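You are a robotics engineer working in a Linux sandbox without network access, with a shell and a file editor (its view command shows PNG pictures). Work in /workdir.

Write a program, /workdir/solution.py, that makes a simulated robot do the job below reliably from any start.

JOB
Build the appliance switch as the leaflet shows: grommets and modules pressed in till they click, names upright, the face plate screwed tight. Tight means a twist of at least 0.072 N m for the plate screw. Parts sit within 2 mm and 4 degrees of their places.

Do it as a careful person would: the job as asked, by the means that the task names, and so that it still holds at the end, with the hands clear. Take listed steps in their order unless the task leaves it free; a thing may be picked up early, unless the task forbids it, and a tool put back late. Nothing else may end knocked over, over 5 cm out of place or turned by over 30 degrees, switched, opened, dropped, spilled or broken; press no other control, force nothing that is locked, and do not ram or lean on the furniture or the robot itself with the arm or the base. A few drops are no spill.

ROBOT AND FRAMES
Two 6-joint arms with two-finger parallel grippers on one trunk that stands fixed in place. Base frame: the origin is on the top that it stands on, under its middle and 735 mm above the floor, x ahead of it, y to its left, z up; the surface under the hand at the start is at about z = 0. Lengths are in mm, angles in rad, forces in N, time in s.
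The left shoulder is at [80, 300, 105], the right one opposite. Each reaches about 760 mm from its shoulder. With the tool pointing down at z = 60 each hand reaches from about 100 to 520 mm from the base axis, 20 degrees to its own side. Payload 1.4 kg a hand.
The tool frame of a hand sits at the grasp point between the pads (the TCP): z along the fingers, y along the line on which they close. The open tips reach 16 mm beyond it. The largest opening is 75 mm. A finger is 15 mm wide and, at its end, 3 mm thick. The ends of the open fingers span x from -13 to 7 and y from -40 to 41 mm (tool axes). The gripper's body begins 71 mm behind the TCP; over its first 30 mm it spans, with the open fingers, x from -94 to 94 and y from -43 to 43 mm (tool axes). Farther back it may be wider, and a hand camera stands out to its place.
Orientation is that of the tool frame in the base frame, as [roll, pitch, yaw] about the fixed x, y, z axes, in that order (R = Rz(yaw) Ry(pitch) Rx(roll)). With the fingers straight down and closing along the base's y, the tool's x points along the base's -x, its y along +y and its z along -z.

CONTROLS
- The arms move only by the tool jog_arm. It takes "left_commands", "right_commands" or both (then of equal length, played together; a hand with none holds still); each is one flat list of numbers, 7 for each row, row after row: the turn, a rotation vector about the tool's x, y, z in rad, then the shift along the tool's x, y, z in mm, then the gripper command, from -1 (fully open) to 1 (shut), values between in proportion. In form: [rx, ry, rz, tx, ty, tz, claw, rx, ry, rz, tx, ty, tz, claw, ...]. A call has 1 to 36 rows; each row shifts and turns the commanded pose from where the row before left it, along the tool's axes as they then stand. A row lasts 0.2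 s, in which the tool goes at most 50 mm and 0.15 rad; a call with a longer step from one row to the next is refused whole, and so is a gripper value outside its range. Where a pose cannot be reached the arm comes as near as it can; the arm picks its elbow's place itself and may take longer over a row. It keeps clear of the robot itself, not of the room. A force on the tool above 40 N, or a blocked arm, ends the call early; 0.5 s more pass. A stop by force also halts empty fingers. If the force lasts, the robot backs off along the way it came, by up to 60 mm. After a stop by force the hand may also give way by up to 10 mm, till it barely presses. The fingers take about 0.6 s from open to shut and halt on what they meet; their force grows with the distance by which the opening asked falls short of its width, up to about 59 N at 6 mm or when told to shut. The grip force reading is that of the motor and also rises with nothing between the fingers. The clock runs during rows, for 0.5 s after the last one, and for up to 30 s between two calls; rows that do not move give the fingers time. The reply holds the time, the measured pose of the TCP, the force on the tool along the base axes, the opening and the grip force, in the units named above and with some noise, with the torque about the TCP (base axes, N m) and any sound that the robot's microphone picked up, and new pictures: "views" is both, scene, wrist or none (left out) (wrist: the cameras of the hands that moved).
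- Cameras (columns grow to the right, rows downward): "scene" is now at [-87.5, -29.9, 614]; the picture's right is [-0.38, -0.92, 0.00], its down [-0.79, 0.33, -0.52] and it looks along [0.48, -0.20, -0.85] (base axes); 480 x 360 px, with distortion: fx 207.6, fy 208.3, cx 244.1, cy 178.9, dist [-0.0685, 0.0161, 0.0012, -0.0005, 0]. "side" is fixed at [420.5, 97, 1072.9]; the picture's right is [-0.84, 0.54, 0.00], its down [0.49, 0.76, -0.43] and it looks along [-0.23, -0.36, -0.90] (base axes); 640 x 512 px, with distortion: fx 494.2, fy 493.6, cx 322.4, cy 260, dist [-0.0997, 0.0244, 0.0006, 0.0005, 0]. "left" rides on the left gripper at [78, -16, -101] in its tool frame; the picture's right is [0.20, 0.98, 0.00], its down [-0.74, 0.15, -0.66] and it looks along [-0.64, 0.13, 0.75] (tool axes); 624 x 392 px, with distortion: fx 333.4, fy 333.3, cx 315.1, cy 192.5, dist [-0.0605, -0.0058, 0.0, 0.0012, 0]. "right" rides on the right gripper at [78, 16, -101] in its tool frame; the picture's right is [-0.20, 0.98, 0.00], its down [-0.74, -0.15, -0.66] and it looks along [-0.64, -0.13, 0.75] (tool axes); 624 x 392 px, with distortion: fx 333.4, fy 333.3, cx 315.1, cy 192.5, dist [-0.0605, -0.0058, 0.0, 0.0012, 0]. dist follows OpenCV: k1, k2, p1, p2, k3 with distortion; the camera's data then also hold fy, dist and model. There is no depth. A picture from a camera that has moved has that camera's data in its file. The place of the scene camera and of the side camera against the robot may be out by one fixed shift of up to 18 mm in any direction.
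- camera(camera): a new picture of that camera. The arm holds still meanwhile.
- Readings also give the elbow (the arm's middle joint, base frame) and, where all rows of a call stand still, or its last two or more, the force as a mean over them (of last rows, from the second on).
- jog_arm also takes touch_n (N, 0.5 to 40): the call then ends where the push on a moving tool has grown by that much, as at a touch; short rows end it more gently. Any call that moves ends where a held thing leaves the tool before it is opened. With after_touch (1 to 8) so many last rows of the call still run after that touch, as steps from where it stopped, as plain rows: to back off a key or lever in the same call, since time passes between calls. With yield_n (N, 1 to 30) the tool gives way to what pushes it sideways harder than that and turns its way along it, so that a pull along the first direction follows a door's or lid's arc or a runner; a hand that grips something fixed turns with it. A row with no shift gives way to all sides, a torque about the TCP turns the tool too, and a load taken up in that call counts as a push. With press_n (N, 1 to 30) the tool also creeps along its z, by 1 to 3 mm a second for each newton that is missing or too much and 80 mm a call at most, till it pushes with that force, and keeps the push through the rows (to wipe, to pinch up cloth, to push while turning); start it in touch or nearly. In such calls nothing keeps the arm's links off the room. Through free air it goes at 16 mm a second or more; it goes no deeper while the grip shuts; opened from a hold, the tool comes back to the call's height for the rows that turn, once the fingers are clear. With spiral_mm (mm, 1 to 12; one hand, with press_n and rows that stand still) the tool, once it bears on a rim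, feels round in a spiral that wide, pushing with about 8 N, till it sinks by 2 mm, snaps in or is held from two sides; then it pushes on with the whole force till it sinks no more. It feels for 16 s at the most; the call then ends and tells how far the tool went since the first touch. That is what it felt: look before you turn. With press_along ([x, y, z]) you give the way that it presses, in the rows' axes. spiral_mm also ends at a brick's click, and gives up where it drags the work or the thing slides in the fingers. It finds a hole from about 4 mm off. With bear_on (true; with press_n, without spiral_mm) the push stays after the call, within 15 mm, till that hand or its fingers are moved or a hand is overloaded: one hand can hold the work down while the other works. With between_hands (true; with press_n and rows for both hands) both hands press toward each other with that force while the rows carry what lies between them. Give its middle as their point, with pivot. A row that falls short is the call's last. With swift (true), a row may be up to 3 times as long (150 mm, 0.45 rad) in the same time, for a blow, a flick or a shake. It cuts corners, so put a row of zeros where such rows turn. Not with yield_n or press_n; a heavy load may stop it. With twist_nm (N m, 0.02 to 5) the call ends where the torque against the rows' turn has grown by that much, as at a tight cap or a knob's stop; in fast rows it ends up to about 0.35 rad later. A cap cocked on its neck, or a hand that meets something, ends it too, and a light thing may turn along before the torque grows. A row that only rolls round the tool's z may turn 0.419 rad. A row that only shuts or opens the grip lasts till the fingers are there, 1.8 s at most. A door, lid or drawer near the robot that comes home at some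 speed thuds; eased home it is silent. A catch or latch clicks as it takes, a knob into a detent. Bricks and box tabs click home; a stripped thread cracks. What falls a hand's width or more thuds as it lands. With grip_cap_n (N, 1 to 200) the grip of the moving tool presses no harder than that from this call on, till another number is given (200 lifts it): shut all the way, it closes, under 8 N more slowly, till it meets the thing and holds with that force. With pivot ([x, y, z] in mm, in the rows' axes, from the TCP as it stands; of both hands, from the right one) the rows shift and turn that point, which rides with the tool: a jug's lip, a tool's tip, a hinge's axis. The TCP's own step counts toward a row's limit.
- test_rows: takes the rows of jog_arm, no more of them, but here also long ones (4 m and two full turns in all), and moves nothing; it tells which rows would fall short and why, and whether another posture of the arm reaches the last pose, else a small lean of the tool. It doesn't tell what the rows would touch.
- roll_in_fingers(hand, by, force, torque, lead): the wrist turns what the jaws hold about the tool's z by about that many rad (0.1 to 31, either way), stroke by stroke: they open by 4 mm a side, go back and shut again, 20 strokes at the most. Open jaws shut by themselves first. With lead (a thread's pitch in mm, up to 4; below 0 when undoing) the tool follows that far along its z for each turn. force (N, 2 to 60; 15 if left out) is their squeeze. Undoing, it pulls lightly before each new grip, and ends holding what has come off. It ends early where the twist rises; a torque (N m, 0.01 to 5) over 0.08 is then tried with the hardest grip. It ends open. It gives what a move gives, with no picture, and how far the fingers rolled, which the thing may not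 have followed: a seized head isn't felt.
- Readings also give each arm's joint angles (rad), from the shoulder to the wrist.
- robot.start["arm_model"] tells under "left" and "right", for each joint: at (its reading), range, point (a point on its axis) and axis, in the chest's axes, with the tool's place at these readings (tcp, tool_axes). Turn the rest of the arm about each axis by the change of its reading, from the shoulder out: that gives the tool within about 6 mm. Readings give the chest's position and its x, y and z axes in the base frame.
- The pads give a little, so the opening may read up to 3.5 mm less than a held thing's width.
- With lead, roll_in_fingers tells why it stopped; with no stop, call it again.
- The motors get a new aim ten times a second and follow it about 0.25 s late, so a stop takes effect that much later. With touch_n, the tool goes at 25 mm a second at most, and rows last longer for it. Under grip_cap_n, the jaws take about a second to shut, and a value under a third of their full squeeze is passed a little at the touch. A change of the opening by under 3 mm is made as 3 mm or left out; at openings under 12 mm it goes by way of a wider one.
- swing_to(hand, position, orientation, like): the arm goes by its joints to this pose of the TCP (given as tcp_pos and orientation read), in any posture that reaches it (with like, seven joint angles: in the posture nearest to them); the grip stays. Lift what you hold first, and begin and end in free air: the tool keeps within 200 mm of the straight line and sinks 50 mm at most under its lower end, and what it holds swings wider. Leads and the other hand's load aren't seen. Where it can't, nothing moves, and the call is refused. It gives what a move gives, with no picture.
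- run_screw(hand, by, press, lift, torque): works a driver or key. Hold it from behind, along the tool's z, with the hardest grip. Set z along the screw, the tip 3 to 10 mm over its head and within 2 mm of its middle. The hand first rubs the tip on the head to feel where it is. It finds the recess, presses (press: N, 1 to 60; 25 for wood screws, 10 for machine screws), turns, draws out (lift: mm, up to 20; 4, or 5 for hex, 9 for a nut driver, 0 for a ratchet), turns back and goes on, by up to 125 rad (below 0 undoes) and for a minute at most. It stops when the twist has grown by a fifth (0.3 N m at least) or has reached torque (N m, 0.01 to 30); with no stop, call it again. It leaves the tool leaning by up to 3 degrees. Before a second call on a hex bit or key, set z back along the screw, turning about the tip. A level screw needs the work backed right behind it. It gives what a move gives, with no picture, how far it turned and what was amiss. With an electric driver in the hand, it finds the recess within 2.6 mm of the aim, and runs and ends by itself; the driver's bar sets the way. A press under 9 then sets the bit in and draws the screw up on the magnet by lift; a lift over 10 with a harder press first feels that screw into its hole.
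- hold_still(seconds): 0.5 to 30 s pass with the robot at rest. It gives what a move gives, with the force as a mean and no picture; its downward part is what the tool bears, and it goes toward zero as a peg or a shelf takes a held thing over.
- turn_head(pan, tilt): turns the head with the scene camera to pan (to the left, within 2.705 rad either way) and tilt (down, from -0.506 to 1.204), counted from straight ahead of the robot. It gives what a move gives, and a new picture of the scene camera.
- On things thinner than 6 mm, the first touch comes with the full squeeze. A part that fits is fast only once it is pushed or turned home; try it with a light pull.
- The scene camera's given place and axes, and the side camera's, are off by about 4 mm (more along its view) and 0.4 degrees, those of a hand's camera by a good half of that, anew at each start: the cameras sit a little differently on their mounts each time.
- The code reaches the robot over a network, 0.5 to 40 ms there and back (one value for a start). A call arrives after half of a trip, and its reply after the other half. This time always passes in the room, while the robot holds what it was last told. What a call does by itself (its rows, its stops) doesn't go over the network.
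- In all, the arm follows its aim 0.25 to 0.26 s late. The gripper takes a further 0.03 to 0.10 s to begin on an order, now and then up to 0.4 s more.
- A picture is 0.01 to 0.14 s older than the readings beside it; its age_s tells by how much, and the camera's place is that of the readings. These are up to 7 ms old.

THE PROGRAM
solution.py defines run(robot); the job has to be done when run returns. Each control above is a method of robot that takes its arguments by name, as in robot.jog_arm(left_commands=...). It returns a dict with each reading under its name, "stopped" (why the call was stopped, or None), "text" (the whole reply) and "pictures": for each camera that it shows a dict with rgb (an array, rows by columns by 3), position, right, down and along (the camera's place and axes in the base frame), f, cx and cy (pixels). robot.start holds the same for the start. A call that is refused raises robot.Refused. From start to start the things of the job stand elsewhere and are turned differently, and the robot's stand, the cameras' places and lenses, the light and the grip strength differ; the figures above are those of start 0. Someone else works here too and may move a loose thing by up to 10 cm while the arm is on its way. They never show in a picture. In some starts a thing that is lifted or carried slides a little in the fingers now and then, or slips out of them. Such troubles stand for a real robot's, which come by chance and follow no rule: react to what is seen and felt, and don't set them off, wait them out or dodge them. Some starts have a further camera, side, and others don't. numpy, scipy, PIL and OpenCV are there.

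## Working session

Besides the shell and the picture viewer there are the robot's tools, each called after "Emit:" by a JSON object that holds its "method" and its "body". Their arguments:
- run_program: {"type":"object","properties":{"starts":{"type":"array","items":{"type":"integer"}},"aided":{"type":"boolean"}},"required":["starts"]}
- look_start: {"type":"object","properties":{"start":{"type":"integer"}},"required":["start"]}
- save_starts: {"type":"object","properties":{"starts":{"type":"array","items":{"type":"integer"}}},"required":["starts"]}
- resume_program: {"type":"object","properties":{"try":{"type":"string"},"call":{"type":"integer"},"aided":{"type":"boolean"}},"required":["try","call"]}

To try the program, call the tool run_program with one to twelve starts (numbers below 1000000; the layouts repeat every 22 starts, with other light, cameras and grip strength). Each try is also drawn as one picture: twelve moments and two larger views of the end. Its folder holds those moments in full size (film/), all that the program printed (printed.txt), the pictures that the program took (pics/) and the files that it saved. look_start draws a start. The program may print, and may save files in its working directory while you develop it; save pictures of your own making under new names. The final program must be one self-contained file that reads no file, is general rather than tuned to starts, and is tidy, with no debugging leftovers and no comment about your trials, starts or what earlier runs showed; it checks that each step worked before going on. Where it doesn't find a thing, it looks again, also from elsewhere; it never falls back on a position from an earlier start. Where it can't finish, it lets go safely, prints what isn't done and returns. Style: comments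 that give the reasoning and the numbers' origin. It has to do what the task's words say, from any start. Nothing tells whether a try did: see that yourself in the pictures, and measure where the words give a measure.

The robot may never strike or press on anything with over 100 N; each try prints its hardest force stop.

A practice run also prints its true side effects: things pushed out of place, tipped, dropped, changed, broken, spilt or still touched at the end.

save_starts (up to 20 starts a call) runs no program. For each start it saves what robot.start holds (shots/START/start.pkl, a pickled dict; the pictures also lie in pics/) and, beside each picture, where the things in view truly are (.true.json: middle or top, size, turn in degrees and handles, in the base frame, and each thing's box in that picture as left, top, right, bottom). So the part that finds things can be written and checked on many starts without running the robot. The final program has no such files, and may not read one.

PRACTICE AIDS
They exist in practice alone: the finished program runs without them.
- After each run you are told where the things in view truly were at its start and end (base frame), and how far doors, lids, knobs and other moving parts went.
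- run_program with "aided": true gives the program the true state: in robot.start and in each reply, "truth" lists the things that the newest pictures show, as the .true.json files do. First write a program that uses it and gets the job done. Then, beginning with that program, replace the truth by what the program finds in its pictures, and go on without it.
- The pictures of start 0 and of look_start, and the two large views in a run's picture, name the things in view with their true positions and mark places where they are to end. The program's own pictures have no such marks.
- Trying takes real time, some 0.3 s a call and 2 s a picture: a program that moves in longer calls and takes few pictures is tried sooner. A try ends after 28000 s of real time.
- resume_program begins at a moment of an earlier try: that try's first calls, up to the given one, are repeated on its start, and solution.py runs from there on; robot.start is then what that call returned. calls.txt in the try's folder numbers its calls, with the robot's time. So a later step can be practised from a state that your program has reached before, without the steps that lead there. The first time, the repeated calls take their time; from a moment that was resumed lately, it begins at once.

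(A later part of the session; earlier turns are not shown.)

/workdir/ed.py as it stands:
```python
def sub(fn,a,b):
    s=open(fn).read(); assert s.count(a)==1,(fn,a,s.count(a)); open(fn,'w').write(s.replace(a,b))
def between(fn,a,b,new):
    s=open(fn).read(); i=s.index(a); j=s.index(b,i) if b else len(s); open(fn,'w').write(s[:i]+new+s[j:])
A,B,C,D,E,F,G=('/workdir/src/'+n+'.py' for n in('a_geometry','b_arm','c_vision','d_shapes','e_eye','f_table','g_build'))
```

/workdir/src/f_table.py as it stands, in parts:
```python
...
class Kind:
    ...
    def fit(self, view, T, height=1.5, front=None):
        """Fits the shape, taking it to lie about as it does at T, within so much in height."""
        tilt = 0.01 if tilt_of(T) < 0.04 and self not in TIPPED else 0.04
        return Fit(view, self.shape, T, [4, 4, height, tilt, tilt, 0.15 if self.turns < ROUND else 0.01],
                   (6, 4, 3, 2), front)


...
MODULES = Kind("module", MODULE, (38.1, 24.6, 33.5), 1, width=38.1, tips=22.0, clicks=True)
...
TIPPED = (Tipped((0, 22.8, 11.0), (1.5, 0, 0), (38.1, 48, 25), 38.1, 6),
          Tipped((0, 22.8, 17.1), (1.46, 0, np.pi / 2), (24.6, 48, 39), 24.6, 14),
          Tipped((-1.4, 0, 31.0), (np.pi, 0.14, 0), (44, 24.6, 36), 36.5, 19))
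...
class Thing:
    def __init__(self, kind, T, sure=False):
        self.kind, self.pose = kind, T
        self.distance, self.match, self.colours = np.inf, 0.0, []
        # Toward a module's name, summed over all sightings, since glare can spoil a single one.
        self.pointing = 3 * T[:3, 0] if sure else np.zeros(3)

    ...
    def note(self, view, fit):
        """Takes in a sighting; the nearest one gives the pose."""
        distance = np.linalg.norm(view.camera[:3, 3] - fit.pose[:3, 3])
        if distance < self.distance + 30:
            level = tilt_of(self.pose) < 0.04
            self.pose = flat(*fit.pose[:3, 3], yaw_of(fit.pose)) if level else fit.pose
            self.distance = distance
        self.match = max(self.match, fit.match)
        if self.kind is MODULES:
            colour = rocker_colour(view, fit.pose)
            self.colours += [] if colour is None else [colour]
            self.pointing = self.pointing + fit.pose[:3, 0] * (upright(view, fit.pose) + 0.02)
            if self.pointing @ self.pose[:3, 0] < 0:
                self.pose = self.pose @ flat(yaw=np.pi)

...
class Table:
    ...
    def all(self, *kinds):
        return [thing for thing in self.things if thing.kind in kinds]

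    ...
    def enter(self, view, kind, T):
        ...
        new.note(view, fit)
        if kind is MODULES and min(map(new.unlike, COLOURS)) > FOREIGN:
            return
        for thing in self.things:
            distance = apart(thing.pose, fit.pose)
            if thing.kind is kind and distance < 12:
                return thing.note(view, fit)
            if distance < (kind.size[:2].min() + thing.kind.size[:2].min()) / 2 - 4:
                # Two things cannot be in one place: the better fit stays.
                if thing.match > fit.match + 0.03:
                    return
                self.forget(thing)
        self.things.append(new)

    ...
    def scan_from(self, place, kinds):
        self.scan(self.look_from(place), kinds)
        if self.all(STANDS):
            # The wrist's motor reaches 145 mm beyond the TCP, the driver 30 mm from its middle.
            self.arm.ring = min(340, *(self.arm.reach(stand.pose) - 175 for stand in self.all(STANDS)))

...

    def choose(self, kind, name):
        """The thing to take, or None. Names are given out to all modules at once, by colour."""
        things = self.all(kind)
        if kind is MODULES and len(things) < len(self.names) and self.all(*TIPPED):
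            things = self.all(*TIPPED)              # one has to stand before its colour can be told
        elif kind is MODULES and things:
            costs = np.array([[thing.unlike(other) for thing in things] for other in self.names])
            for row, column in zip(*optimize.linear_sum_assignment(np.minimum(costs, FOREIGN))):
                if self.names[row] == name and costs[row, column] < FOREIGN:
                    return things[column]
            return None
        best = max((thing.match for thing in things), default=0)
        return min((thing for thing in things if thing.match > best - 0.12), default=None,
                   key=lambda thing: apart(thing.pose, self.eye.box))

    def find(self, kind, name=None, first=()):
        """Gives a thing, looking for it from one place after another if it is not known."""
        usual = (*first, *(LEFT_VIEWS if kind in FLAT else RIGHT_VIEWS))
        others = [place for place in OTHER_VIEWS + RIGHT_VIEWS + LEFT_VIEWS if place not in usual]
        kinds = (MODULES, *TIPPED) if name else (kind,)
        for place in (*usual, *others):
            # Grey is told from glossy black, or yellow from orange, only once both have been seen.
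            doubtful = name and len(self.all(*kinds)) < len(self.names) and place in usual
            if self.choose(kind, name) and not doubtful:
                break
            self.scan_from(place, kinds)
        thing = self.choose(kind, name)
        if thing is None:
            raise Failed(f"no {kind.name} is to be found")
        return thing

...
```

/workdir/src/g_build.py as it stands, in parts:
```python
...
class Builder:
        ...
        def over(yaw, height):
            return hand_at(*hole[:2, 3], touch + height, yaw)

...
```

```bash
cd /workdir && python - <<'E'
from ed import *
sub(F,"self.distance, self.match, self.colours = np.inf, 0.0, []","self.distance, self.match, self.sightings, self.colours = np.inf, 0.0, 0, []")
sub(F,"        self.match = max(self.match, fit.match)\n","        self.match, self.sightings = max(self.match, fit.match), self.sightings + 1\n")
sub(F,'''                # Two things cannot be in one place: the better fit stays.
                if thing.match > fit.match + 0.03:''','''                # Two things cannot be in one place: the better fit stays, or else what is likelier.
                if thing.match > fit.match + 0.03 or (kind in TIPPED and thing.kind is MODULES):''')
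sub(F,'''    def choose(self, kind, name):''','''    def tipped(self):
        """The modules that have fallen over. From a single place, a standing one may look so too."""
        return [thing for thing in self.all(*TIPPED) if thing.sightings > 1]

    def choose(self, kind, name):''')
sub(F,'''len(self.names) and self.all(*TIPPED):
            things = self.all(*TIPPED)              # one''','''len(self.names) and self.tipped():
            things = self.tipped()                  # one''')
sub(F,'''        kinds = (MODULES, *TIPPED) if name else (kind,)
''','')
sub(F,"len(self.all(*kinds)) < len","len(self.all(kind) + self.tipped()) < len")
sub(F,'''                break
            self.scan_from(place, kinds)''','''                break
            self.scan_from(place, (kind, *TIPPED) if name else (kind,))''')
E
ls runs/*/probe*.pkl; ls runs | sed 's/_start.*//' | uniq -c | tail -30 | tr '\n' ' '; ls -t *.py | head -30 | tr '\n' ' '; grep -l "0.45" t1[01]*.py dev*.py; cat t68.py | head -40
```

```text
runs/025_start0/probe.pkl
     12 034       1 035       1 036      12 037       1 038      12 039       1 040       1 041       1 042       1 043      12 044      11 045      11 046       1 047       1 048       1 049       1 050       1 051      12 052      12 053       3 054       3 055       3 056       3 057      12 058      12 059      10 060      12 061       8 062      10 063 t128.py t13.py t127.py t126.py solution.py dev10.py t125.py t124.py t123.py t122.py t121.py t120.py t119.py t118.py t117.py t116.py final_061.py dev9.py dev2.py t115.py t114.py t113.py t112.py t111.py t110.py e1.py ex12.py t109.py t108.py t107.py t103.py
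from t13 import *
r=Run('runs/034_start80')
import collections
c=collections.Counter(n for n,k,x in r.log); print(c)
for n,k,x in r.log:
    if n=='test_rows': last=x
print(last)
class R: start=r.start
a=Arm(R,'right'); print(a.chain.limits, a.axis)
for reach in(70,82,95,110,125):
  for yaw in(0,np.pi/2,np.pi):
    out=[]
    for lean in np.arange(-.6,.7,.1):
        T=pose((60+reach,-300,22),turn([0,-lean,0])@hand_at(0,0,0,yaw)[:3,:3])@pose((0,0,-TIPS))
        if a.joints_for(T,margin=.035) is not None: out.append(round(lean,1))
    print(reach,round(yaw,1),out[:1],out[-1:], a.joints_for(pose((60+reach,-300,22),turn([0,-out[0],0])@hand_at(0,0,0,yaw)[:3,:3])@pose((0,0,-TIPS))) if out else '')
```

```bash
cd /workdir && ls && wc -l src/*.py && ls runs | tail -30 && cat resume.txt 2>/dev/null; diff -rq src src_061
```

```text
D1.pkl
an1.py
an2.py
an3.py
an4.py
an5.py
an6.py
an7.py
an8.py
ba0.py
boxfit.py
cal0.pkl
col.pkl
crop.py
dev.py
dev10.py
dev2.py
dev3.py
dev4.py
dev5.py
dev6.py
dev7.py
dev8.py
dev9.py
e1.py
ed.py
ex1.py
ex10.py
ex11.py
ex12.py
ex2.py
ex3.py
ex4.py
ex5.py
ex6.py
ex7.py
ex8.py
ex9.py
ex_lib.py
excal.py
exp.txt
expR.pkl
final_061.py
flex.pkl
full_runs.pkl
geo.py
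held.pkl
hole.pkl
kin.py
lib.py
mk.sh
mont.py
o1.txt
o2.txt
pics
runs
sh.py
shots
sinks.pkl
solution.py
src
src_024
src_028
src_031
src_036
src_039
src_044
src_046
src_052
src_053
src_058
src_059
src_061
src_062
start0
summ.py
t1.py
t10.py
t100.py
t101.py
t102.py
t103.py
t104.py
t105.py
t106.py
t107.py
t108.py
t109.py
t11.py
t110.py
t111.py
t112.py
t113.py
t114.py
t115.py
t116.py
t117.py
t118.py
t119.py
t12.py
t120.py
t121.py
t122.py
t123.py
t124.py
t125.py
t126.py
t127.py
t128.py
t13.py
t14.py
t15.py
t16.py
t17.py
t18.py
t19.py
t2.py
t20.py
t21.py
t22.py
t23.py
t3.py
t30.py
t31.py
t32.py
t33.py
t34.py
t35.py
t36.py
t37.py
t38.py
t39.py
t4.py
t40.py
t41.py
t42.py
t43.py
t44.py
t45.py
t46.py
t47.py
t48.py
t49.py
t5.py
t50.py
t51.py
t52.py
t6.py
t60.py
t61.py
t62.py
t63.py
t64.py
t65.py
t66.py
t67.py
t68.py
t69.py
t7.py
t70.py
t71.py
t72.py
t8.py
t80.py
t81.py
t82.py
t83.py
t84.py
t85.py
t86.py
t87.py
t9.py
t90.py
t91.py
t92.py
t93.py
t94.py
t95.py
t96.py
t97.py
t98.py
t99.py
tip.pkl
v
vis0.py
    88 src/a_geometry.py
   333 src/b_arm.py
   209 src/c_vision.py
   172 src/d_shapes.py
   168 src/e_eye.py
   338 src/f_table.py
   682 src/g_build.py
  1990 total
061_start152
061_start153
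061_start154
061_start155
061_start156
061_start157
061_start158
061_start159
061_start160
061_start161
061_start162
061_start163
062_start140
062_start141
062_start142
062_start143
062_start144
062_start145
062_start146
062_start152
063_start140
063_start141
063_start142
063_start143
063_start144
063_start145
063_start146
063_start147
063_start148
063_start149
Files src/b_arm.py and src_061/b_arm.py differ
Files src/d_shapes.py and src_061/d_shapes.py differ
Files src/f_table.py and src_061/f_table.py differ
Files src/g_build.py and src_061/g_build.py differ
```

```bash
cd /workdir && diff -ru src_061 src
```

```text
diff -ru src_061/b_arm.py src/b_arm.py
--- src_061/b_arm.py	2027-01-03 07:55:38.731689971 +0000
+++ src/b_arm.py	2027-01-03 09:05:27.454900004 +0000
@@ -212,8 +212,8 @@
         self.follow(self.route(goal, height))
 
     def keeps_off_itself(self, goal):
-        """Asks the robot whether it can go there. It only ever minds poses near the arm's foot."""
-        if self.reach(goal) > 200:
+        """Asks the robot whether it can go there. It only minds a hand or wrist near the arm's foot."""
+        if min(self.reach(goal), self.reach(goal @ pose((0, 0, -168)))) > 200:
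             return True
         path = self.route(self.drawn_in(goal, self.reach(goal) - 4))
         aims = [path[k] + self.sag for k in np.linspace(0, len(path) - 1, 12).astype(int)]
diff -ru src_061/d_shapes.py src/d_shapes.py
--- src_061/d_shapes.py	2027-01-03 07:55:38.731766081 +0000
+++ src/d_shapes.py	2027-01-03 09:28:48.873119713 +0000
@@ -105,16 +105,27 @@
     return screw
 
 
-def cuboid_shape(half_x, half_y, height):
+def cuboid_shape(half_x, half_y, height, spacing=10):
     cuboid = Shape()
     for z in (0.2, height - 0.2):
         cuboid.rectangle(0, 0, z, half_x, half_y, 6)
     for x, y in itertools.product((-half_x, half_x), (-half_y, half_y)):
-        cuboid.line((x, y, 0), (x, y, height), round(height / 10))
+        cuboid.line((x, y, 0), (x, y, height), round(height / spacing))
     cuboid.block((-half_x, half_x), (-half_y, half_y), (0, height))
     return cuboid
 
 
+def case_shape():
+    """A module that has fallen over: it shows its bevelled foot, and little of its rocker."""
+    case = Shape((cuboid_shape(19.05, 12, 12.8, 4), flat(z=16)))
+    for half_x, half_y, edge, zs in ((16.9, 10.1, -1.6, (-1.6, 1.5)), (17.1, 11.1, 16, (1, 16))):
+        case.rectangle(0, 0, edge, half_x, half_y, 6)
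+        case.block((-half_x, half_x), (-half_y, half_y), zs)
+    for x, y in itertools.product((-17.1, 17.1), (-11.1, 11.1)):
+        case.line((x, y, 0), (x, y, 16), 3)
+    return case
+
+
 def finger_edges(opening, eye):
     """The fingers' outlines in the tool's frame. The inner one shows only from beside it."""
     fingers = Shape()
@@ -154,6 +165,7 @@
 YOKE = frame_shape(24, 65.5, [(0, y) for y in WINDOWS], (17.4, 11.4), 2.4)
 PLATE = frame_shape(73, 73, [(x, 0) for x in ROWS], (19.8, 53.5), 2.7)
 MODULE = module_shape()
+CASE = case_shape()
 GROMMET = grommet_shape()
 SCREW = screw_shape()
 BLOCK = cuboid_shape(15, 35, 20)            # the screws stand in it
diff -ru src_061/f_table.py src/f_table.py
--- src_061/f_table.py	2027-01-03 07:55:38.731777381 +0000
+++ src/f_table.py	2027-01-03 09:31:50.459115899 +0000
@@ -28,11 +28,31 @@
 
     def fit(self, view, T, height=1.5, front=None):
         """Fits the shape, taking it to lie about as it does at T, within so much in height."""
-        tilt = 0.01 if tilt_of(T) < 0.04 else 0.04
+        tilt = 0.01 if tilt_of(T) < 0.04 and self not in TIPPED else 0.04
         return Fit(view, self.shape, T, [4, 4, height, tilt, tilt, 0.15 if self.turns < ROUND else 0.01],
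                    (6, 4, 3, 2), front)
 
 
+class Tipped(Kind):
+    """A module that has fallen over; a quarter turn back about x brings it nearer to standing.
+    foot and angles (about x, y and z, one on top of the other) give the module's own frame."""
+
+    def __init__(self, foot, angles, size, width, tips):
+        self.module = pose(foot, Rotation.from_euler("XYZ", angles).as_matrix())
+        super().__init__("fallen module", Shape((CASE, self.module)), size, 1, width=width, tips=tips)
+        self.cell = 1.5
+
+    def white_on_black(self, view, T):
+        """How much lighter it is on its bezel than on its body, side for side: about 0.65."""
+        T = T @ self.module
+        around = np.array([point for side, share in itertools.product((-1, 1), (-0.6, -0.2, 0.2, 0.6))
+                           for point in ((side, share, 1), (share, side, 1))])
+        eye, rings = apply(inverse(T), view.camera[:3, 3]), (around * [19.2, 12.3, 23], around * [17.2, 11, 7])
+        shown = ~CASE.hides(rings[0], eye) & ~CASE.hides(rings[1], eye)
+        white, black = (view.sample(view.project(apply(T, ring))).min(1) for ring in rings)
+        return np.median(((white - black) / (np.maximum(white, black) + 0.02))[shown]) if shown.any() else 0.0
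+
+
 GROMMETS = Kind("grommet", GROMMET, (26, 26, 16), ROUND, width=26, tips=9.0, clicks=True)
 YOKES = Kind("yoke", YOKE, (48, 131, THICK), 2, (RAILS, 0.0), width=48, tips=-3.5)
 MODULES = Kind("module", MODULE, (38.1, 24.6, 33.5), 1, width=38.1, tips=22.0, clicks=True)
@@ -41,6 +61,11 @@
 BLOCKS = Kind("screw block", BLOCK, (30, 70, 20), 2)
 STANDS = Kind("driver's stand", STAND, (70, 105, 70), 2)
 SMALL, FLAT, WOODEN = (GROMMETS, MODULES), (YOKES, PLATES), (BLOCKS, STANDS)
+# On its side, on its end and on its face. It lies askew, as the body is slimmer than the bezel and
+# the rocker slopes.
+TIPPED = (Tipped((0, 22.8, 11.0), (1.5, 0, 0), (38.1, 48, 25), 38.1, 6),
+          Tipped((0, 22.8, 17.1), (1.46, 0, np.pi / 2), (24.6, 48, 39), 24.6, 14),
+          Tipped((-1.4, 0, 31.0), (np.pi, 0.14, 0), (44, 24.6, 36), 36.5, 19))
 
 # The rockers' colours as shares of the bezel's white, in the leaflet's order.
 COLOURS = {"oven": (0.74, 0.24, 0.22), "hob": (0.91, 0.5, 0.23), "hood": (0.58, 0.58, 0.59),
@@ -96,7 +121,7 @@
 class Thing:
     def __init__(self, kind, T, sure=False):
         self.kind, self.pose = kind, T
-        self.distance, self.match, self.colours = np.inf, 0.0, []
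+        self.distance, self.match, self.sightings, self.colours = np.inf, 0.0, 0, []
         # Toward a module's name, summed over all sightings, since glare can spoil a single one.
         self.pointing = 3 * T[:3, 0] if sure else np.zeros(3)
 
@@ -110,7 +135,7 @@
             level = tilt_of(self.pose) < 0.04
             self.pose = flat(*fit.pose[:3, 3], yaw_of(fit.pose)) if level else fit.pose
             self.distance = distance
-        self.match = max(self.match, fit.match)
+        self.match, self.sightings = max(self.match, fit.match), self.sightings + 1
         if self.kind is MODULES:
             colour = rocker_colour(view, fit.pose)
             self.colours += [] if colour is None else [colour]
@@ -132,11 +157,11 @@
         self.built = BOX                            # in the box's frame
         self.names = list(COLOURS)                  # of the modules that are not in yet
 
-    def all(self, kind):
-        return [thing for thing in self.things if thing.kind is kind]
+    def all(self, *kinds):
+        return [thing for thing in self.things if thing.kind in kinds]
 
-    def forget(self, thing):
-        self.things = [other for other in self.things if other is not thing]
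+    def forget(self, *things):
+        self.things = [thing for thing in self.things if thing not in things]
 
     def work(self):
         """The box and what is in it, in the base frame."""
@@ -146,7 +171,7 @@
         """Enters the things of these kinds that show in the near part of a view."""
         ahead = apply(view.camera, (0, -30, 250))
         for kind in kinds:
-            radius, count = 250 if kind in WOODEN else 190, 10 if kind in SMALL else 3
+            radius, count = 250 if kind in WOODEN else 190, 10 if kind in SMALL + TIPPED else 3
             for height in kind.lies:
                 for _, T in search(view, kind.shape, flat(*ahead[:2], height), radius, kind.yaws, kind.cell, count):
                     self.enter(view, kind, T)
@@ -164,8 +189,15 @@
             # The outline is the same either way round, all but the rocker's.
             fit = max(fit, kind.fit(view, fit.pose @ flat(yaw=np.pi)),
                       key=lambda fit: fit.match + upright(view, fit.pose))
+        elif kind in TIPPED:
+            # This outline is also much the same either way round, but not its shades.
+            flipped = [kind.fit(view, guess) for _, guess in search(view, kind.shape, T, 15, [np.pi], kind.cell)]
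+            fit = max([fit, *flipped], key=lambda fit: fit.match + kind.white_on_black(view, fit.pose))
+            if kind.white_on_black(view, fit.pose) < 0.45:
+                return
         # Plain blocks have few edges, which floor boards and furniture can mimic.
-        if fit.match < SURE + 0.08 * (kind in WOODEN) or fit.shown < 0.6 or not self.may_lie(kind, fit.pose):
+        least = SURE + 0.08 * (kind in WOODEN) + 0.03 * (kind in TIPPED)
+        if fit.match < least or fit.shown < 0.6 or not self.may_lie(kind, fit.pose):
             return
         new = Thing(kind, T)
         new.note(view, fit)
@@ -176,8 +208,8 @@
             if thing.kind is kind and distance < 12:
                 return thing.note(view, fit)
             if distance < (kind.size[:2].min() + thing.kind.size[:2].min()) / 2 - 4:
-                # Two things cannot be in one place: the better fit stays.
-                if thing.match > fit.match + 0.03:
+                # Two things cannot be in one place: the better fit stays, or else what is likelier.
+                if thing.match > fit.match + 0.03 or (kind in TIPPED and thing.kind is MODULES):
                     return
                 self.forget(thing)
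         self.things.append(new)
@@ -197,9 +229,9 @@
         if thing.pose[:3, 0] @ fit.pose[:3, 0] < 0:
             raise Failed("from close by, the module lies the other way round")
 
-    def look_from(self, T):
-        """Looks from a pose, or from nearer the arm's axis if the driver is or may be in the way."""
-        arm = self.arm
+    def look_from(self, place):
+        """Looks from a place, or from nearer the arm's axis if the driver is or may be in the way."""
+        arm, T = self.arm, self.layout @ hand_at(*place)
         if not self.all(STANDS) or clearance(arm.outline(T, 0), self.obstacles()) < 15:
             T = arm.drawn_in(T, arm.ring)
         arm.ask(0)                                  # shut fingers hide least
@@ -207,7 +239,7 @@
         return self.eye.look()
 
     def scan_from(self, place, kinds):
-        self.scan(self.look_from(self.layout @ hand_at(*place)), kinds)
+        self.scan(self.look_from(place), kinds)
         if self.all(STANDS):
             # The wrist's motor reaches 145 mm beyond the TCP, the driver 30 mm from its middle.
             self.arm.ring = min(340, *(self.arm.reach(stand.pose) - 175 for stand in self.all(STANDS)))
@@ -222,10 +254,16 @@
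         for place in LEFT_VIEWS:
             self.scan_from(place, FLAT)
 
+    def tipped(self):
+        """The modules that have fallen over. From a single place, a standing one may look so too."""
+        return [thing for thing in self.all(*TIPPED) if thing.sightings > 1]
+
     def choose(self, kind, name):
         """The thing to take, or None. Names are given out to all modules at once, by colour."""
         things = self.all(kind)
-        if kind is MODULES and things:
+        if kind is MODULES and len(things) < len(self.names) and self.tipped():
+            things = self.tipped()                  # one has to stand before its colour can be told
+        elif kind is MODULES and things:
             costs = np.array([[thing.unlike(other) for thing in things] for other in self.names])
             for row, column in zip(*optimize.linear_sum_assignment(np.minimum(costs, FOREIGN))):
                 if self.names[row] == name and costs[row, column] < FOREIGN:
@@ -235,31 +273,36 @@
         return min((thing for thing in things if thing.match > best - 0.12), default=None,
                    key=lambda thing: apart(thing.pose, self.eye.box))
 
-    def find(self, kind, name=None):
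+    def find(self, kind, name=None, first=()):
         """Gives a thing, looking for it from one place after another if it is not known."""
-        usual = LEFT_VIEWS if kind in FLAT else RIGHT_VIEWS
+        usual = (*first, *(LEFT_VIEWS if kind in FLAT else RIGHT_VIEWS))
         others = [place for place in OTHER_VIEWS + RIGHT_VIEWS + LEFT_VIEWS if place not in usual]
         for place in (*usual, *others):
             # Grey is told from glossy black, or yellow from orange, only once both have been seen.
-            doubtful = name and len(self.all(kind)) < len(self.names) and place in usual
+            doubtful = name and len(self.all(kind) + self.tipped()) < len(self.names) and place in usual
             if self.choose(kind, name) and not doubtful:
                 break
-            self.scan_from(place, [kind])
+            self.scan_from(place, (kind, *TIPPED) if name else (kind,))
         thing = self.choose(kind, name)
         if thing is None:
             raise Failed(f"no {kind.name} is to be found")
         return thing
 
+    def places_round(self, T):
+        """Where the hand goes to see a spot from three sides."""
+        spot = apply(inverse(self.layout), T[:3, 3])[:2]
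+        bearing = np.arctan2(*(T[:2, 3] - self.arm.axis)[::-1]) - yaw_of(self.layout)
+        return [(*(spot - 30 * heading(yaw)), 160, yaw) for yaw in bearing + np.array([0, -0.8, 0.8])]
+
     def find_fallen(self, kind, last, home):
         """Gives a flat part that has left the fingers on its way from home to last, or None.
         The hand stops late and the part slides off the box, so it may lie some way back."""
         back = moved(last, *gap(home, last)[:2] * 70 / max(apart(home, last), 70))
-        for T, aside in itertools.product((last, back), (0, -0.8, 0.8)):
-            yaw = np.arctan2(*(T[:2, 3] - self.arm.axis)[::-1]) + aside
-            view = self.look_from(hand_at(*(T[:2, 3] - 30 * heading(yaw)), 160, yaw))
-            fit = fit_leaning(view, kind.shape, T, self.work())
-            if fit and fit.match > 0.8:
-                return Thing(kind, fit.pose)
+        for T in (last, back):
+            for place in self.places_round(T):
+                fit = fit_leaning(self.look_from(place), kind.shape, T, self.work())
+                if fit and fit.match > 0.8:
+                    return Thing(kind, fit.pose)
 
     def obstacles(self, but=None):
         """Blocks that the hand has to keep off, besides the box."""
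diff -ru src_061/g_build.py src/g_build.py
--- src_061/g_build.py	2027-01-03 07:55:38.731791571 +0000
+++ src/g_build.py	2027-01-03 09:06:14.177277779 +0000
@@ -104,7 +104,9 @@
     def fit_part(self, step):
         def advance():
             """Does what is next, going by what the fingers hold and the camera sees."""
-            if self.holds() and self.doubts >= 5 and step.kind is not SCREWS:
+            if self.holds() and step.kind in TIPPED:
+                self.turn_over()
+            elif self.holds() and self.doubts >= 5 and step.kind is not SCREWS:
                 self.put_back()                     # the next grip may be a better one
             elif self.holds():
                 if self.doubts % 2:                 # after a failure, unless that was of an inspection
@@ -170,6 +172,29 @@
         self.let_go(5)
         step.last = None
 
+    def turn_over(self):
+        """Sets a fallen module down on a free spot, turned so far that it drops onto its next side,
+        which takes 1 rad. If this grip does not allow that, the spot has room for one that does."""
+        arm, step, options = self.arm, self.step, []
+        *things, top = self.table.work().blocks + self.table.obstacles()
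+        for bearing, reach, yaw, angle in itertools.product(
+                np.arange(-1.5, -0.4, 0.15), (200, 235, 270, 305), np.arange(8) * np.pi / 4, (1.35, 1.15, 0)):
+            T = flat(*(arm.axis + reach * heading(bearing)), 0, bearing + yaw) @ pose(rotation=turn([-angle, 0, 0]))
+            T = moved(T, z=-apply(T @ step.kind.module, np.vstack([CASE.points, MODULE.points]))[:, 2].min())
+            tool = T @ inverse(self.held)
+            if arm.joints_for(tool, margin=0.06) is not None:
+                room = clearance(apply(T, step.kind.shape.points), things)
+                least = min(clearance(arm.outline(tool, 48), things + [top]), room - 10, 7)
+                # Tips swing farther outward than inward, so the next grip does best with y outward.
+                options.append((least + 2 * angle + 0.01 * room - 0.1 * np.sin(yaw), T))
+        for _, spot in sorted(options, key=lambda option: -option[0]):
+            if arm.keeps_off_itself(spot @ inverse(self.held)):
+                step.home = spot
+                self.put_back()
+                step.last = spot
+                return
+        raise Failed("there is no spot to set the module down on")
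+
     # ----- taking parts -----
 
     def grasps(self, thing):
@@ -181,8 +206,8 @@
         bearing = np.arctan2(*(thing.pose[:2, 3] - arm.axis)[::-1])
         # Only on the rack can the fingertips reach below a part.
         tips = kind.tips if abs(thing.pose[2, 3] - RAILS) < 9 else max(kind.tips, 2.5)
-        sides = (-1, 1) if kind is MODULES else (-1,)
-        leans = (-0.4, -0.25, -0.1, 0, 0.1, 0.2, 0.3, 0.4, 0.5, 0.6)
+        sides = (-1, 1) if kind in (MODULES, *TIPPED) else (-1,)
+        leans = (-0.6, -0.5) * (kind in TIPPED) + (-0.4, -0.25, -0.1, 0, 0.1, 0.2, 0.3, 0.4, 0.5, 0.6)
         # A lean across the pads tips the part as they shut, which a screw in its hole won't do.
         cants = (0,) if kind is SCREWS else (0, -0.08, 0.08, -0.16, 0.16)
         # Close to the arm's foot the hand stays to one side, and one finger draws the part over.
@@ -195,8 +220,12 @@
             # goes in. But the pads must cover the head, which begins 2.5 mm higher.
             higher = min(0.3 + 6.5 * np.sin(abs(lean)), 2.5) if kind is SCREWS else 0
             hold = hand_at(aside, 0, tips + higher, side * np.pi / 2, lean) @ pose(rotation=turn([cant, 0, 0]))
-            cost = (abs(wrap(yaw_of(T) + side * np.pi / 2 - bearing)) + 3 * (side > 0) + 0.4 * (7 - room)
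-                    + 4 * abs(lean - 0.2 * (kind is SCREWS)) + 15 * abs(cant) + 0.2 * abs(aside))
+            cost = (abs(wrap(yaw_of(T) + side * np.pi / 2 - bearing)) + 0.4 * (7 - room)
+                    + 15 * abs(cant) + 0.2 * abs(aside))
+            if kind in TIPPED:                      # what is to be turned over is best taken leaning the other way
+                cost += 4 * (0.6 - side * lean)
+            else:
+                cost += 4 * abs(lean - 0.2 * (kind is SCREWS)) + 3 * (side > 0)
             options.append((cost, T, hold @ pose((0, 0, -TIPS)), min(75, kind.width + 2 * (room + abs(aside)))))
         return sorted(options, key=lambda option: option[0])
 
@@ -240,12 +269,24 @@
         if self.step.home is None:
             self.step.home = self.part()
 
+    def seek(self):
+        """The thing to take for this step: its part, or a module that first has to be stood up."""
+        table, step = self.table, self.step
+        lost = step.last is not None and not step.astray
+        if lost and step.kind in FLAT:
+            step.astray = table.find_fallen(step.kind, step.last, step.home)
+        elif lost and step.name:
+            # A module bounces and may knock others about, so all of them are looked for afresh.
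+            table.forget(*table.all(MODULES, *TIPPED))
+            thing = table.find(MODULES, step.name, table.places_round(step.last))
+            step.last = step.home = None
+            return thing
+        return step.astray or table.find(MODULES if step.name else step.kind, step.name)
+
     def pick(self):
         """Comes down in stages and looks again at each, since the part may be moved meanwhile."""
-        arm, table, step, kind = self.arm, self.table, self.step, self.step.kind
-        if step.last is not None and not step.astray and kind in FLAT:
-            step.astray = table.find_fallen(kind, step.last, step.home)
-        thing = step.astray or table.find(kind, step.name)
+        arm, table, step, thing = self.arm, self.table, self.step, self.seek()
+        kind = step.kind = thing.kind
         hold = self.plan_grasp(thing)
         arm.travel(moved(thing.pose @ hold, z=45))
         view = self.eye.look()
@@ -259,7 +300,7 @@
         else:
             arm.move(over)
         table.confirm(thing, self.eye.look(), 6)
-        if step.name and not step.astray and table.choose(kind, step.name) is not thing:
+        if kind is MODULES and not step.astray and table.choose(kind, step.name) is not thing:
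             raise Failed("from close by, the module has another colour")
         grasp = arm.leaned(thing.pose @ hold)
         arm.move(arm.leaned(at_height(grasp, (grasp[2, 3] + over[2, 3]) / 2)), moved(grasp, z=1), pace=15)
```

```bash
cd /workdir && cat src/a_geometry.py src/b_arm.py
```

```text
"""Builds the appliance switch with the right arm, guided by that arm's hand camera."""
import itertools
from functools import lru_cache, partial

import cv2
import numpy as np
from scipy import ndimage, optimize
from scipy.spatial.transform import Rotation


class Failed(Exception):
    """A step that did not work; the message says what was seen or felt."""


# ---------------------------------------------------------------------------------------------
# Poses: 4 x 4 matrices, in mm and rad
# ---------------------------------------------------------------------------------------------

def turn(vector):
    return cv2.Rodrigues(np.asarray(vector, float))[0]


def pose(position=(0, 0, 0), rotation=None):
    T = np.eye(4)
    T[:3, 3] = position
    if rotation is not None:
        T[:3, :3] = rotation
    return T


def flat(x=0, y=0, z=0, yaw=0):
    return pose((x, y, z), turn([0, 0, yaw]))


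def inverse(T):
    return pose(-T[:3, :3].T @ T[:3, 3], T[:3, :3].T)


def apply(T, points):
    return np.asarray(points, float) @ T[:3, :3].T + T[:3, 3]


def from_step(step):
    """The pose for six numbers: a shift and a rotation vector."""
    return pose(step[:3], turn(step[3:]))


def to_step(T):
    return np.r_[T[:3, 3], Rotation.from_matrix(T[:3, :3]).as_rotvec()]


def gap(goal, now):
    """The shift and the turn, in base axes, that lead from one pose to another."""
    return np.r_[goal[:3, 3] - now[:3, 3], to_step(goal @ inverse(now))[3:]]


def moved(T, x=0, y=0, z=0):
    return pose((x, y, z)) @ T


def at_height(T, z):
    return moved(T, z=z - T[2, 3])


def yaw_of(T):
    return np.arctan2(T[1, 0], T[0, 0])


def tilt_of(T):
    return np.arccos(np.clip(T[2, 2], -1, 1))


def wrap(angle, period=2 * np.pi):
    return (angle + period / 2) % period - period / 2


def heading(angle):
    return np.array([np.cos(angle), np.sin(angle)])


def apart(A, B):
    """The distance of two poses, seen from above."""
    return np.linalg.norm(A[:2, 3] - B[:2, 3])


def hand_at(x, y, z, yaw, lean=0.0):
    """The tool pointing down, its camera looking along yaw; lean swings the tips that way."""
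    return flat(x, y, z, yaw) @ pose(rotation=turn([0, np.pi - lean, 0]))


# ---------------------------------------------------------------------------------------------
# The arm
# ---------------------------------------------------------------------------------------------

JOINTS = [0, 1, 3, 4, 5, 6]                                 # the third of the seven never moves
STIFFNESS = np.array([80, 80, 80, 10, 10, 10]) * 1e3        # N mm/rad: force read over lag read
FRICTION = np.array([5, 10, 11, 11, 7, 6]) * 1e-3           # rad by which a moving joint trails
MOST_SAG = 0.014                                            # rad; more than that is no sag but a touch


def eased(rows):
    """Shares of a way, slow at both ends and nowhere faster than in so many even rows."""
    rows = int(np.ceil(rows * np.pi / 2)) + 1
    return (1 - np.cos(np.arange(1, rows + 1) * np.pi / rows)) / 2


class Chain:
    """The arm's kinematics, from robot.start["arm_model"]."""

    def __init__(self, start, side):
        model, chest = start["arm_model"][side], np.array(start["chest position"])
        self.rest = np.array(model["at"])[JOINTS]
        self.limits = np.array(model["range"])[JOINTS]
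        self.points = np.array(model["point"])[JOINTS] + chest
        axes = np.array(model["axis"])[JOINTS]
        self.axes = axes / np.linalg.norm(axes, axis=1, keepdims=True)
        self.tool = pose(model["tcp"] + chest,
                         Rotation.from_matrix(np.transpose(model["tool_axes"])).as_matrix())

    def forward(self, q):
        """The tool's pose and its Jacobian."""
        R, t, axes, points = np.eye(3), np.zeros(3), [], []
        for axis, point, angle in zip(self.axes, self.points, q - self.rest):
            axes.append(R @ axis)
            points.append(R @ point + t)
            R = R @ turn(axis * angle)
            t = points[-1] - R @ point
        T = pose(t, R) @ self.tool
        return T, np.vstack([np.cross(axes, T[:3, 3] - points).T, np.transpose(axes)])

    def solve(self, goal, q):
        """The joint angles near q that give this pose, or None."""
        for _ in range(40):
            T, J = self.forward(q)
            step = np.linalg.lstsq(J, gap(goal, T), rcond=None)[0]
            if abs(step).max() < 1e-5:
                return q
            q = q + step * min(1, 0.3 / abs(step).max())
        return None


class Arm:
    """Moves the hand to true poses in spite of joint offsets, sag and friction.

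    A joint comes to rest short of its aim by sag + friction in the way it last went. The sag is
    tracked from move to move and both are added to the aim. Since rows are steps from the last
    commanded pose, that pose is kept here as well.
    """

    def __init__(self, robot, side):
        self.robot, self.side = robot, side
        self.chain = Chain(robot.start, side)
        self.axis = self.chain.points[0, :2]        # where the arm's first joint stands
        self.offsets = np.zeros(6)                  # true joint angle minus reading
        self.sag = np.zeros(6)
        self.short = 1.3                            # mm by which land() stops above its aim
        self.ring = 290                             # how far from its axis the hand swings freely
        self.claw = -1.0
        self.heard = ""
        self.read(robot.start)
        self.aim = self.q.copy()

    def read(self, reply):
        """Takes in a reply. Joint and pose readings are merged, each weighed by its noise."""
        self.reply = reply
        q = np.array(reply[self.side + "_joint angles"])[JOINTS]
        told = pose(reply[self.side + "_tcp_pos"],
                    Rotation.from_euler("xyz", reply[self.side + "_orientation"]).as_matrix())
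        T, J = self.chain.forward(q)
        weight = 1 / np.array([0.15] * 3 + [1.5e-3] * 3)
        rows = np.vstack([J * weight[:, None], np.eye(6) / 0.7e-3])
        self.q = q + np.linalg.lstsq(rows, np.r_[gap(told, T) * weight, np.zeros(6)], rcond=None)[0]
        self.opening = reply[self.side + "_opening"]
        self.heard += str(reply.get("heard", ""))

    @property
    def tool(self):
        return self.chain.forward(self.q + self.offsets)[0]

    def joints_for(self, goal, near=None, margin=0.02):
        """The readings at which the hand truly has this pose, or None if it is out of reach."""
        if near is None:
            # The posture at the start, swung toward the goal and rolled to its yaw.
            bearing = np.arctan2(*(goal[:2, 3] - self.axis)[::-1])
            near = np.r_[bearing, self.chain.rest[1:5], wrap(bearing - yaw_of(goal) + np.pi)]
        q = self.chain.solve(goal, near + self.offsets)
        if q is None:
            return None
        q = q - self.offsets
        low, high = self.chain.limits.T
        return q if ((q > low + margin) & (q < high - margin)).all() else None

    def outline(self, T, opening):
        """Points on the hand at T, and on the wrist's motor: 168 mm behind the TCP that sticks out
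        from the roll axis by 100 mm, always away from the arm's foot."""
        hub = apply(T, (-44, 0, -168))
        side = np.r_[heading(np.arctan2(*(hub[:2] - self.axis)[::-1]) + np.pi / 2), 0]
        axes = np.array([np.cross(T[:3, 2], side), side, T[:3, 2]])
        motor = np.array(list(itertools.product(range(0, 106, 15), (-34, -12, 12, 34), (-34, 34))))
        return np.vstack([apply(T, hand_points(opening)), hub + motor @ axes])

    def leaned(self, goal):
        """The pose with the tips swung outward as far as the wrist's range makes necessary."""
        out = goal[:2, 3] - self.axis
        hinge = np.array([out[1], -out[0], 0]) / np.linalg.norm(out)
        for lean in np.arange(0, 0.9, 0.03):
            T = pose(goal[:3, 3], turn(lean * hinge) @ goal[:3, :3])
            if self.joints_for(T, margin=0.035) is not None:
                return T
        raise Failed("a pose is out of reach")

    def rows(self, aims):
        """The rows through these joint aims, as jog_arm takes them; a still row is exactly zero."""
        poses = [self.chain.forward(aim)[0] for aim in [self.aim, *aims]]
        steps = [to_step(inverse(a) @ b).round(7) for a, b in zip(poses, poses[1:])]
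        return {self.side + "_commands": [float(value) for step in steps
                                          for value in (*step[3:], *step[:3], self.claw)]}

    def send(self, aims, **options):
        """Plays a list of joint aims, one to a row."""
        for first in range(0, len(aims), 36):
            some = aims[first:first + 36]
            self.read(self.robot.jog_arm(**self.rows(some), **options))
            self.check()
            self.aim = some[-1]

    def check(self):
        """After a call that ended early, the commanded pose is the measured one."""
        if self.reply["stopped"] or any("out of reach" in key for key in self.reply):
            self.aim = self.q.copy()
            raise Failed(self.reply["stopped"] or "a pose was out of reach")

    def anchor(self, q=None):
        """Makes the commanded pose known again, as it shifts a little whenever the hand bears on
        something. swing_to is the one control that sets it outright."""
        self.aim = (self.q if q is None else q) + self.sag
        T = self.chain.forward(self.aim)[0]
        self.read(self.robot.swing_to(
            hand=self.side, position=T[:3, 3].tolist(),
            orientation=Rotation.from_matrix(T[:3, :3]).as_euler("xyz").tolist(),
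            like=self.reply[self.side + "_joint angles"]))
        self.check()

    def path(self, start, goal, pace, q):
        """Joint angles along a straight line, eased at both ends, at most pace mm to a row."""
        step = gap(goal, start)
        rows = max(np.linalg.norm(step[:3]) / pace, np.linalg.norm(step[3:]) / min(0.13, pace / 200))
        path = []
        for share in eased(rows):
            q = self.joints_for(pose(start[:3, 3] + share * step[:3],
                                     turn(share * step[3:]) @ start[:3, :3]), q)
            if q is None:
                raise Failed("a pose on the way is out of reach")
            path.append(q)
        return path

    def move(self, *goals, pace=40, learn=True, **options):
        """Goes through these poses along straight lines."""
        start, path = self.tool, [self.q]
        for goal in goals:
            path += self.path(start, goal, pace, path[-1])
            start = goal
        self.follow(path, learn, **options)

    def swing(self, start, end):
        """Joint angles straight from one posture to another, eased at both ends."""
        poses = [self.chain.forward(q)[0] for q in np.linspace(start, end, 11)]
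        steps = np.array([to_step(inverse(a) @ b) for a, b in zip(poses, poses[1:])])
        rows = 10 * max(np.linalg.norm(steps[:, :3], axis=1).max() / 40,
                        np.linalg.norm(steps[:, 3:], axis=1).max() / 0.13)
        return [start + share * (end - start) for share in eased(rows)]

    def way_out(self, T, height):
        """The poses that lead from T up to a height and in to where the arm can swing freely."""
        way = [T]
        if T[2, 3] < height - 3:
            way.append(self.leaned(at_height(T, height)))
        if self.reach(T) > self.ring + 1:
            way.append(self.leaned(self.drawn_in(way[-1], self.ring)))
        return way

    def reach(self, T):
        return np.linalg.norm(T[:2, 3] - self.axis)

    def drawn_in(self, T, reach):
        return moved(T, *((T[:2, 3] - self.axis) * min(0, reach / self.reach(T) - 1)))

    def route(self, goal, height=105):
        """The way to a pose over the top of what is on the table, the TCP at this height or more."""
        start, goal, path = self.tool, self.leaned(goal), [self.q]
        out, back = self.way_out(start, height), self.way_out(goal, height)[::-1]
        for a, b in zip(out, out[1:]):
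            path += self.path(a, b, 40, path[-1])
        path += self.swing(path[-1], self.joints_for(back[0]))
        for a, b in zip(back, back[1:]):
            path += self.path(a, b, 40, path[-1])
        return path

    def travel(self, goal, height=105):
        self.follow(self.route(goal, height))

    def keeps_off_itself(self, goal):
        """Asks the robot whether it can go there. It only minds a hand or wrist near the arm's foot."""
        if min(self.reach(goal), self.reach(goal @ pose((0, 0, -168)))) > 200:
            return True
        path = self.route(self.drawn_in(goal, self.reach(goal) - 4))
        aims = [path[k] + self.sag for k in np.linspace(0, len(path) - 1, 12).astype(int)]
        return "fall short" not in self.robot.test_rows(**self.rows(aims))["text"]

    def follow(self, path, learn=True, **options):
        """Plays a path of joint angles. In touch with things, learn is to be off."""
        lag, aims, ways = self.aim - self.q - self.sag, [], np.zeros(6)
        for before, q in zip(path, path[1:]):
            # A joint that turns about first has to be led through its friction; one that hardly
            # moves keeps its lag, as breaking it loose would only scatter it.
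            share = np.clip(abs(q - before) / 0.004, 0, 1)
            lag = lag + share * (np.sign(q - before) * FRICTION * 0.8 - lag)
            ways = ways + share * (np.sign(q - before) - ways)
            aims.append(q + self.sag + np.clip(lag, -1.5 * FRICTION, 1.5 * FRICTION))
        self.send(aims, **options)
        if learn:
            self.learn(0.3 * abs(ways) * (self.aim - self.q - self.sag - ways * FRICTION))

    def learn(self, change):
        self.sag = np.clip(self.sag + change, -MOST_SAG, MOST_SAG)

    def shake(self, q, used=True):
        """Brings the joints in use to q by a dying shake, which frees them from their friction."""
        aim = np.where(used, q + self.sag, self.aim)
        swing = FRICTION * [1, 1, -1, 1, 1, 1] * used       # the elbow against shoulder and wrist
        way = self.swing(self.aim, aim) if abs(aim - self.aim).max() > 0.04 else []
        self.send(way + [aim + swing * size * (-1) ** k for k, size in enumerate(np.linspace(2.8, 0.9, 10))]
                  + [aim])
        self.learn(0.6 * (self.aim - self.q - self.sag) * used)

    def jacobian(self, point):
        """For a point that rides with the tool."""
        T, J = self.chain.forward(self.q + self.offsets)
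        J[:3] += np.cross(J[3:].T, T[:3, :3] @ point).T
        return J

    def settle(self, goal, point=(0, 0, 0), within=0.45, above=8.0, afresh=True):
        """Stops above a goal pose, on the arc on which sink() then brings a point of the tool to
        within so many mm of where the goal has it."""
        allowed = np.array([within, within, 2.5, 0.015, 0.015, 0.008])
        target = self.joints_for(goal, self.q)
        if target is None:
            raise Failed("a pose is out of reach")
        target[1] += above / self.jacobian(point)[2, 1]
        if afresh:
            self.shake(target)
        for _ in range(7):
            # What is left of an error once the shoulder has brought the point down, and the height.
            J = self.jacobian(point)
            J = (J - np.outer(J[:, 1] * [1, 1, 0, 1, 1, 1], J[2]) / J[2, 1]) / allowed[:, None]
            error = J @ (target - self.q)
            if abs(error).max() < 1:
                return
            # Each joint that is shaken comes to rest some 1.5 mrad off: use those that leave least.
            options = []
            for used in map(np.array, itertools.product((False, True), repeat=6)):
                if used.any():
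                    change = np.zeros(6)
                    change[used] = np.linalg.lstsq(J[:, used], error, rcond=None)[0]
                    left = np.sum((error - J @ change) ** 2) + np.sum((1.2e-3 * J[:, used]) ** 2)
                    options.append((left + 0.01 * used.sum() + np.sum((change / 0.03) ** 2), change, used))
            _, change, used = min(options, key=lambda option: option[0])
            self.shake(self.q + change, used)

    def sink(self, depth, point=(0, 0, 0)):
        """Lowers the hand by the shoulder alone. The other joints stay stuck, so the line is kept."""
        change = -depth / self.jacobian(point)[2, 1]
        aim = self.aim.copy()
        aim[1] = self.q[1] + self.sag[1] + change + np.sign(change) * FRICTION[1]
        rows = 2 + int(abs(depth) / 3)
        self.send([self.aim + (aim - self.aim) * (k + 1) / rows for k in range(rows)])

    def level(self, height, within=0.8):
        """Brings the TCP to a height that it is near already, unless something is in the way."""
        sag = self.sag
        for _ in range(5):
            if abs(self.tool[2, 3] - height) < within:
                return
            self.sink(self.tool[2, 3] - height)
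            self.learn(np.eye(6)[1] * 0.7 * np.clip(height - self.tool[2, 3], -2, 2) / self.jacobian((0, 0, 0))[2, 1])
        self.sag = sag

    def land(self, low, high):
        """Drops the TCP from 4 mm above to between two heights; says whether it got there.

        A creeping shoulder sticks and then slips by up to 3 mm. Given one quick step instead, and
        let off while it moves, it stops a little short, with a scatter of 0.6 mm. How far short is
        learnt. The tries aim high, so a miss is seldom a deep one.
        """
        shoulder, rest, goal = np.arange(6) == 1, self.q, 0.75 * high + 0.25 * low
        for _ in range(10):
            self.anchor(np.where(shoulder, self.q, rest))   # the other joints are not to wander
            change = (goal - self.short - self.tool[2, 3]) / self.jacobian((0, 0, 0))[2, 1]
            aim = np.where(shoulder, self.q + change, self.aim)
            self.send([aim + shoulder * 1.2 * FRICTION, aim])
            miss = self.tool[2, 3] - goal
            self.short = np.clip(self.short + 0.25 * np.clip(miss, -1, 1), 0.5, 2.3)
            if low < self.tool[2, 3] < high:
                return True
            self.sink(miss - 4)
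        return False

    def lag_for(self, force, point=(0, 0, 0)):
        """How far the aims must lie beyond the joints for this force at a point of the tool."""
        return self.jacobian(point)[:3].T @ force / STIFFNESS

    def ramp(self, aim, rows):
        self.send([self.aim + (aim - self.aim) * (k + 1) / rows for k in range(rows)])

    def ask(self, opening):
        """Sets the opening in mm for the rows to come; 0 is the hardest grip."""
        self.claw = float(np.clip(1 - opening / 37.5, -1, 1))

    def grip(self, opening):
        self.ask(opening)
        self.send([self.aim])
```

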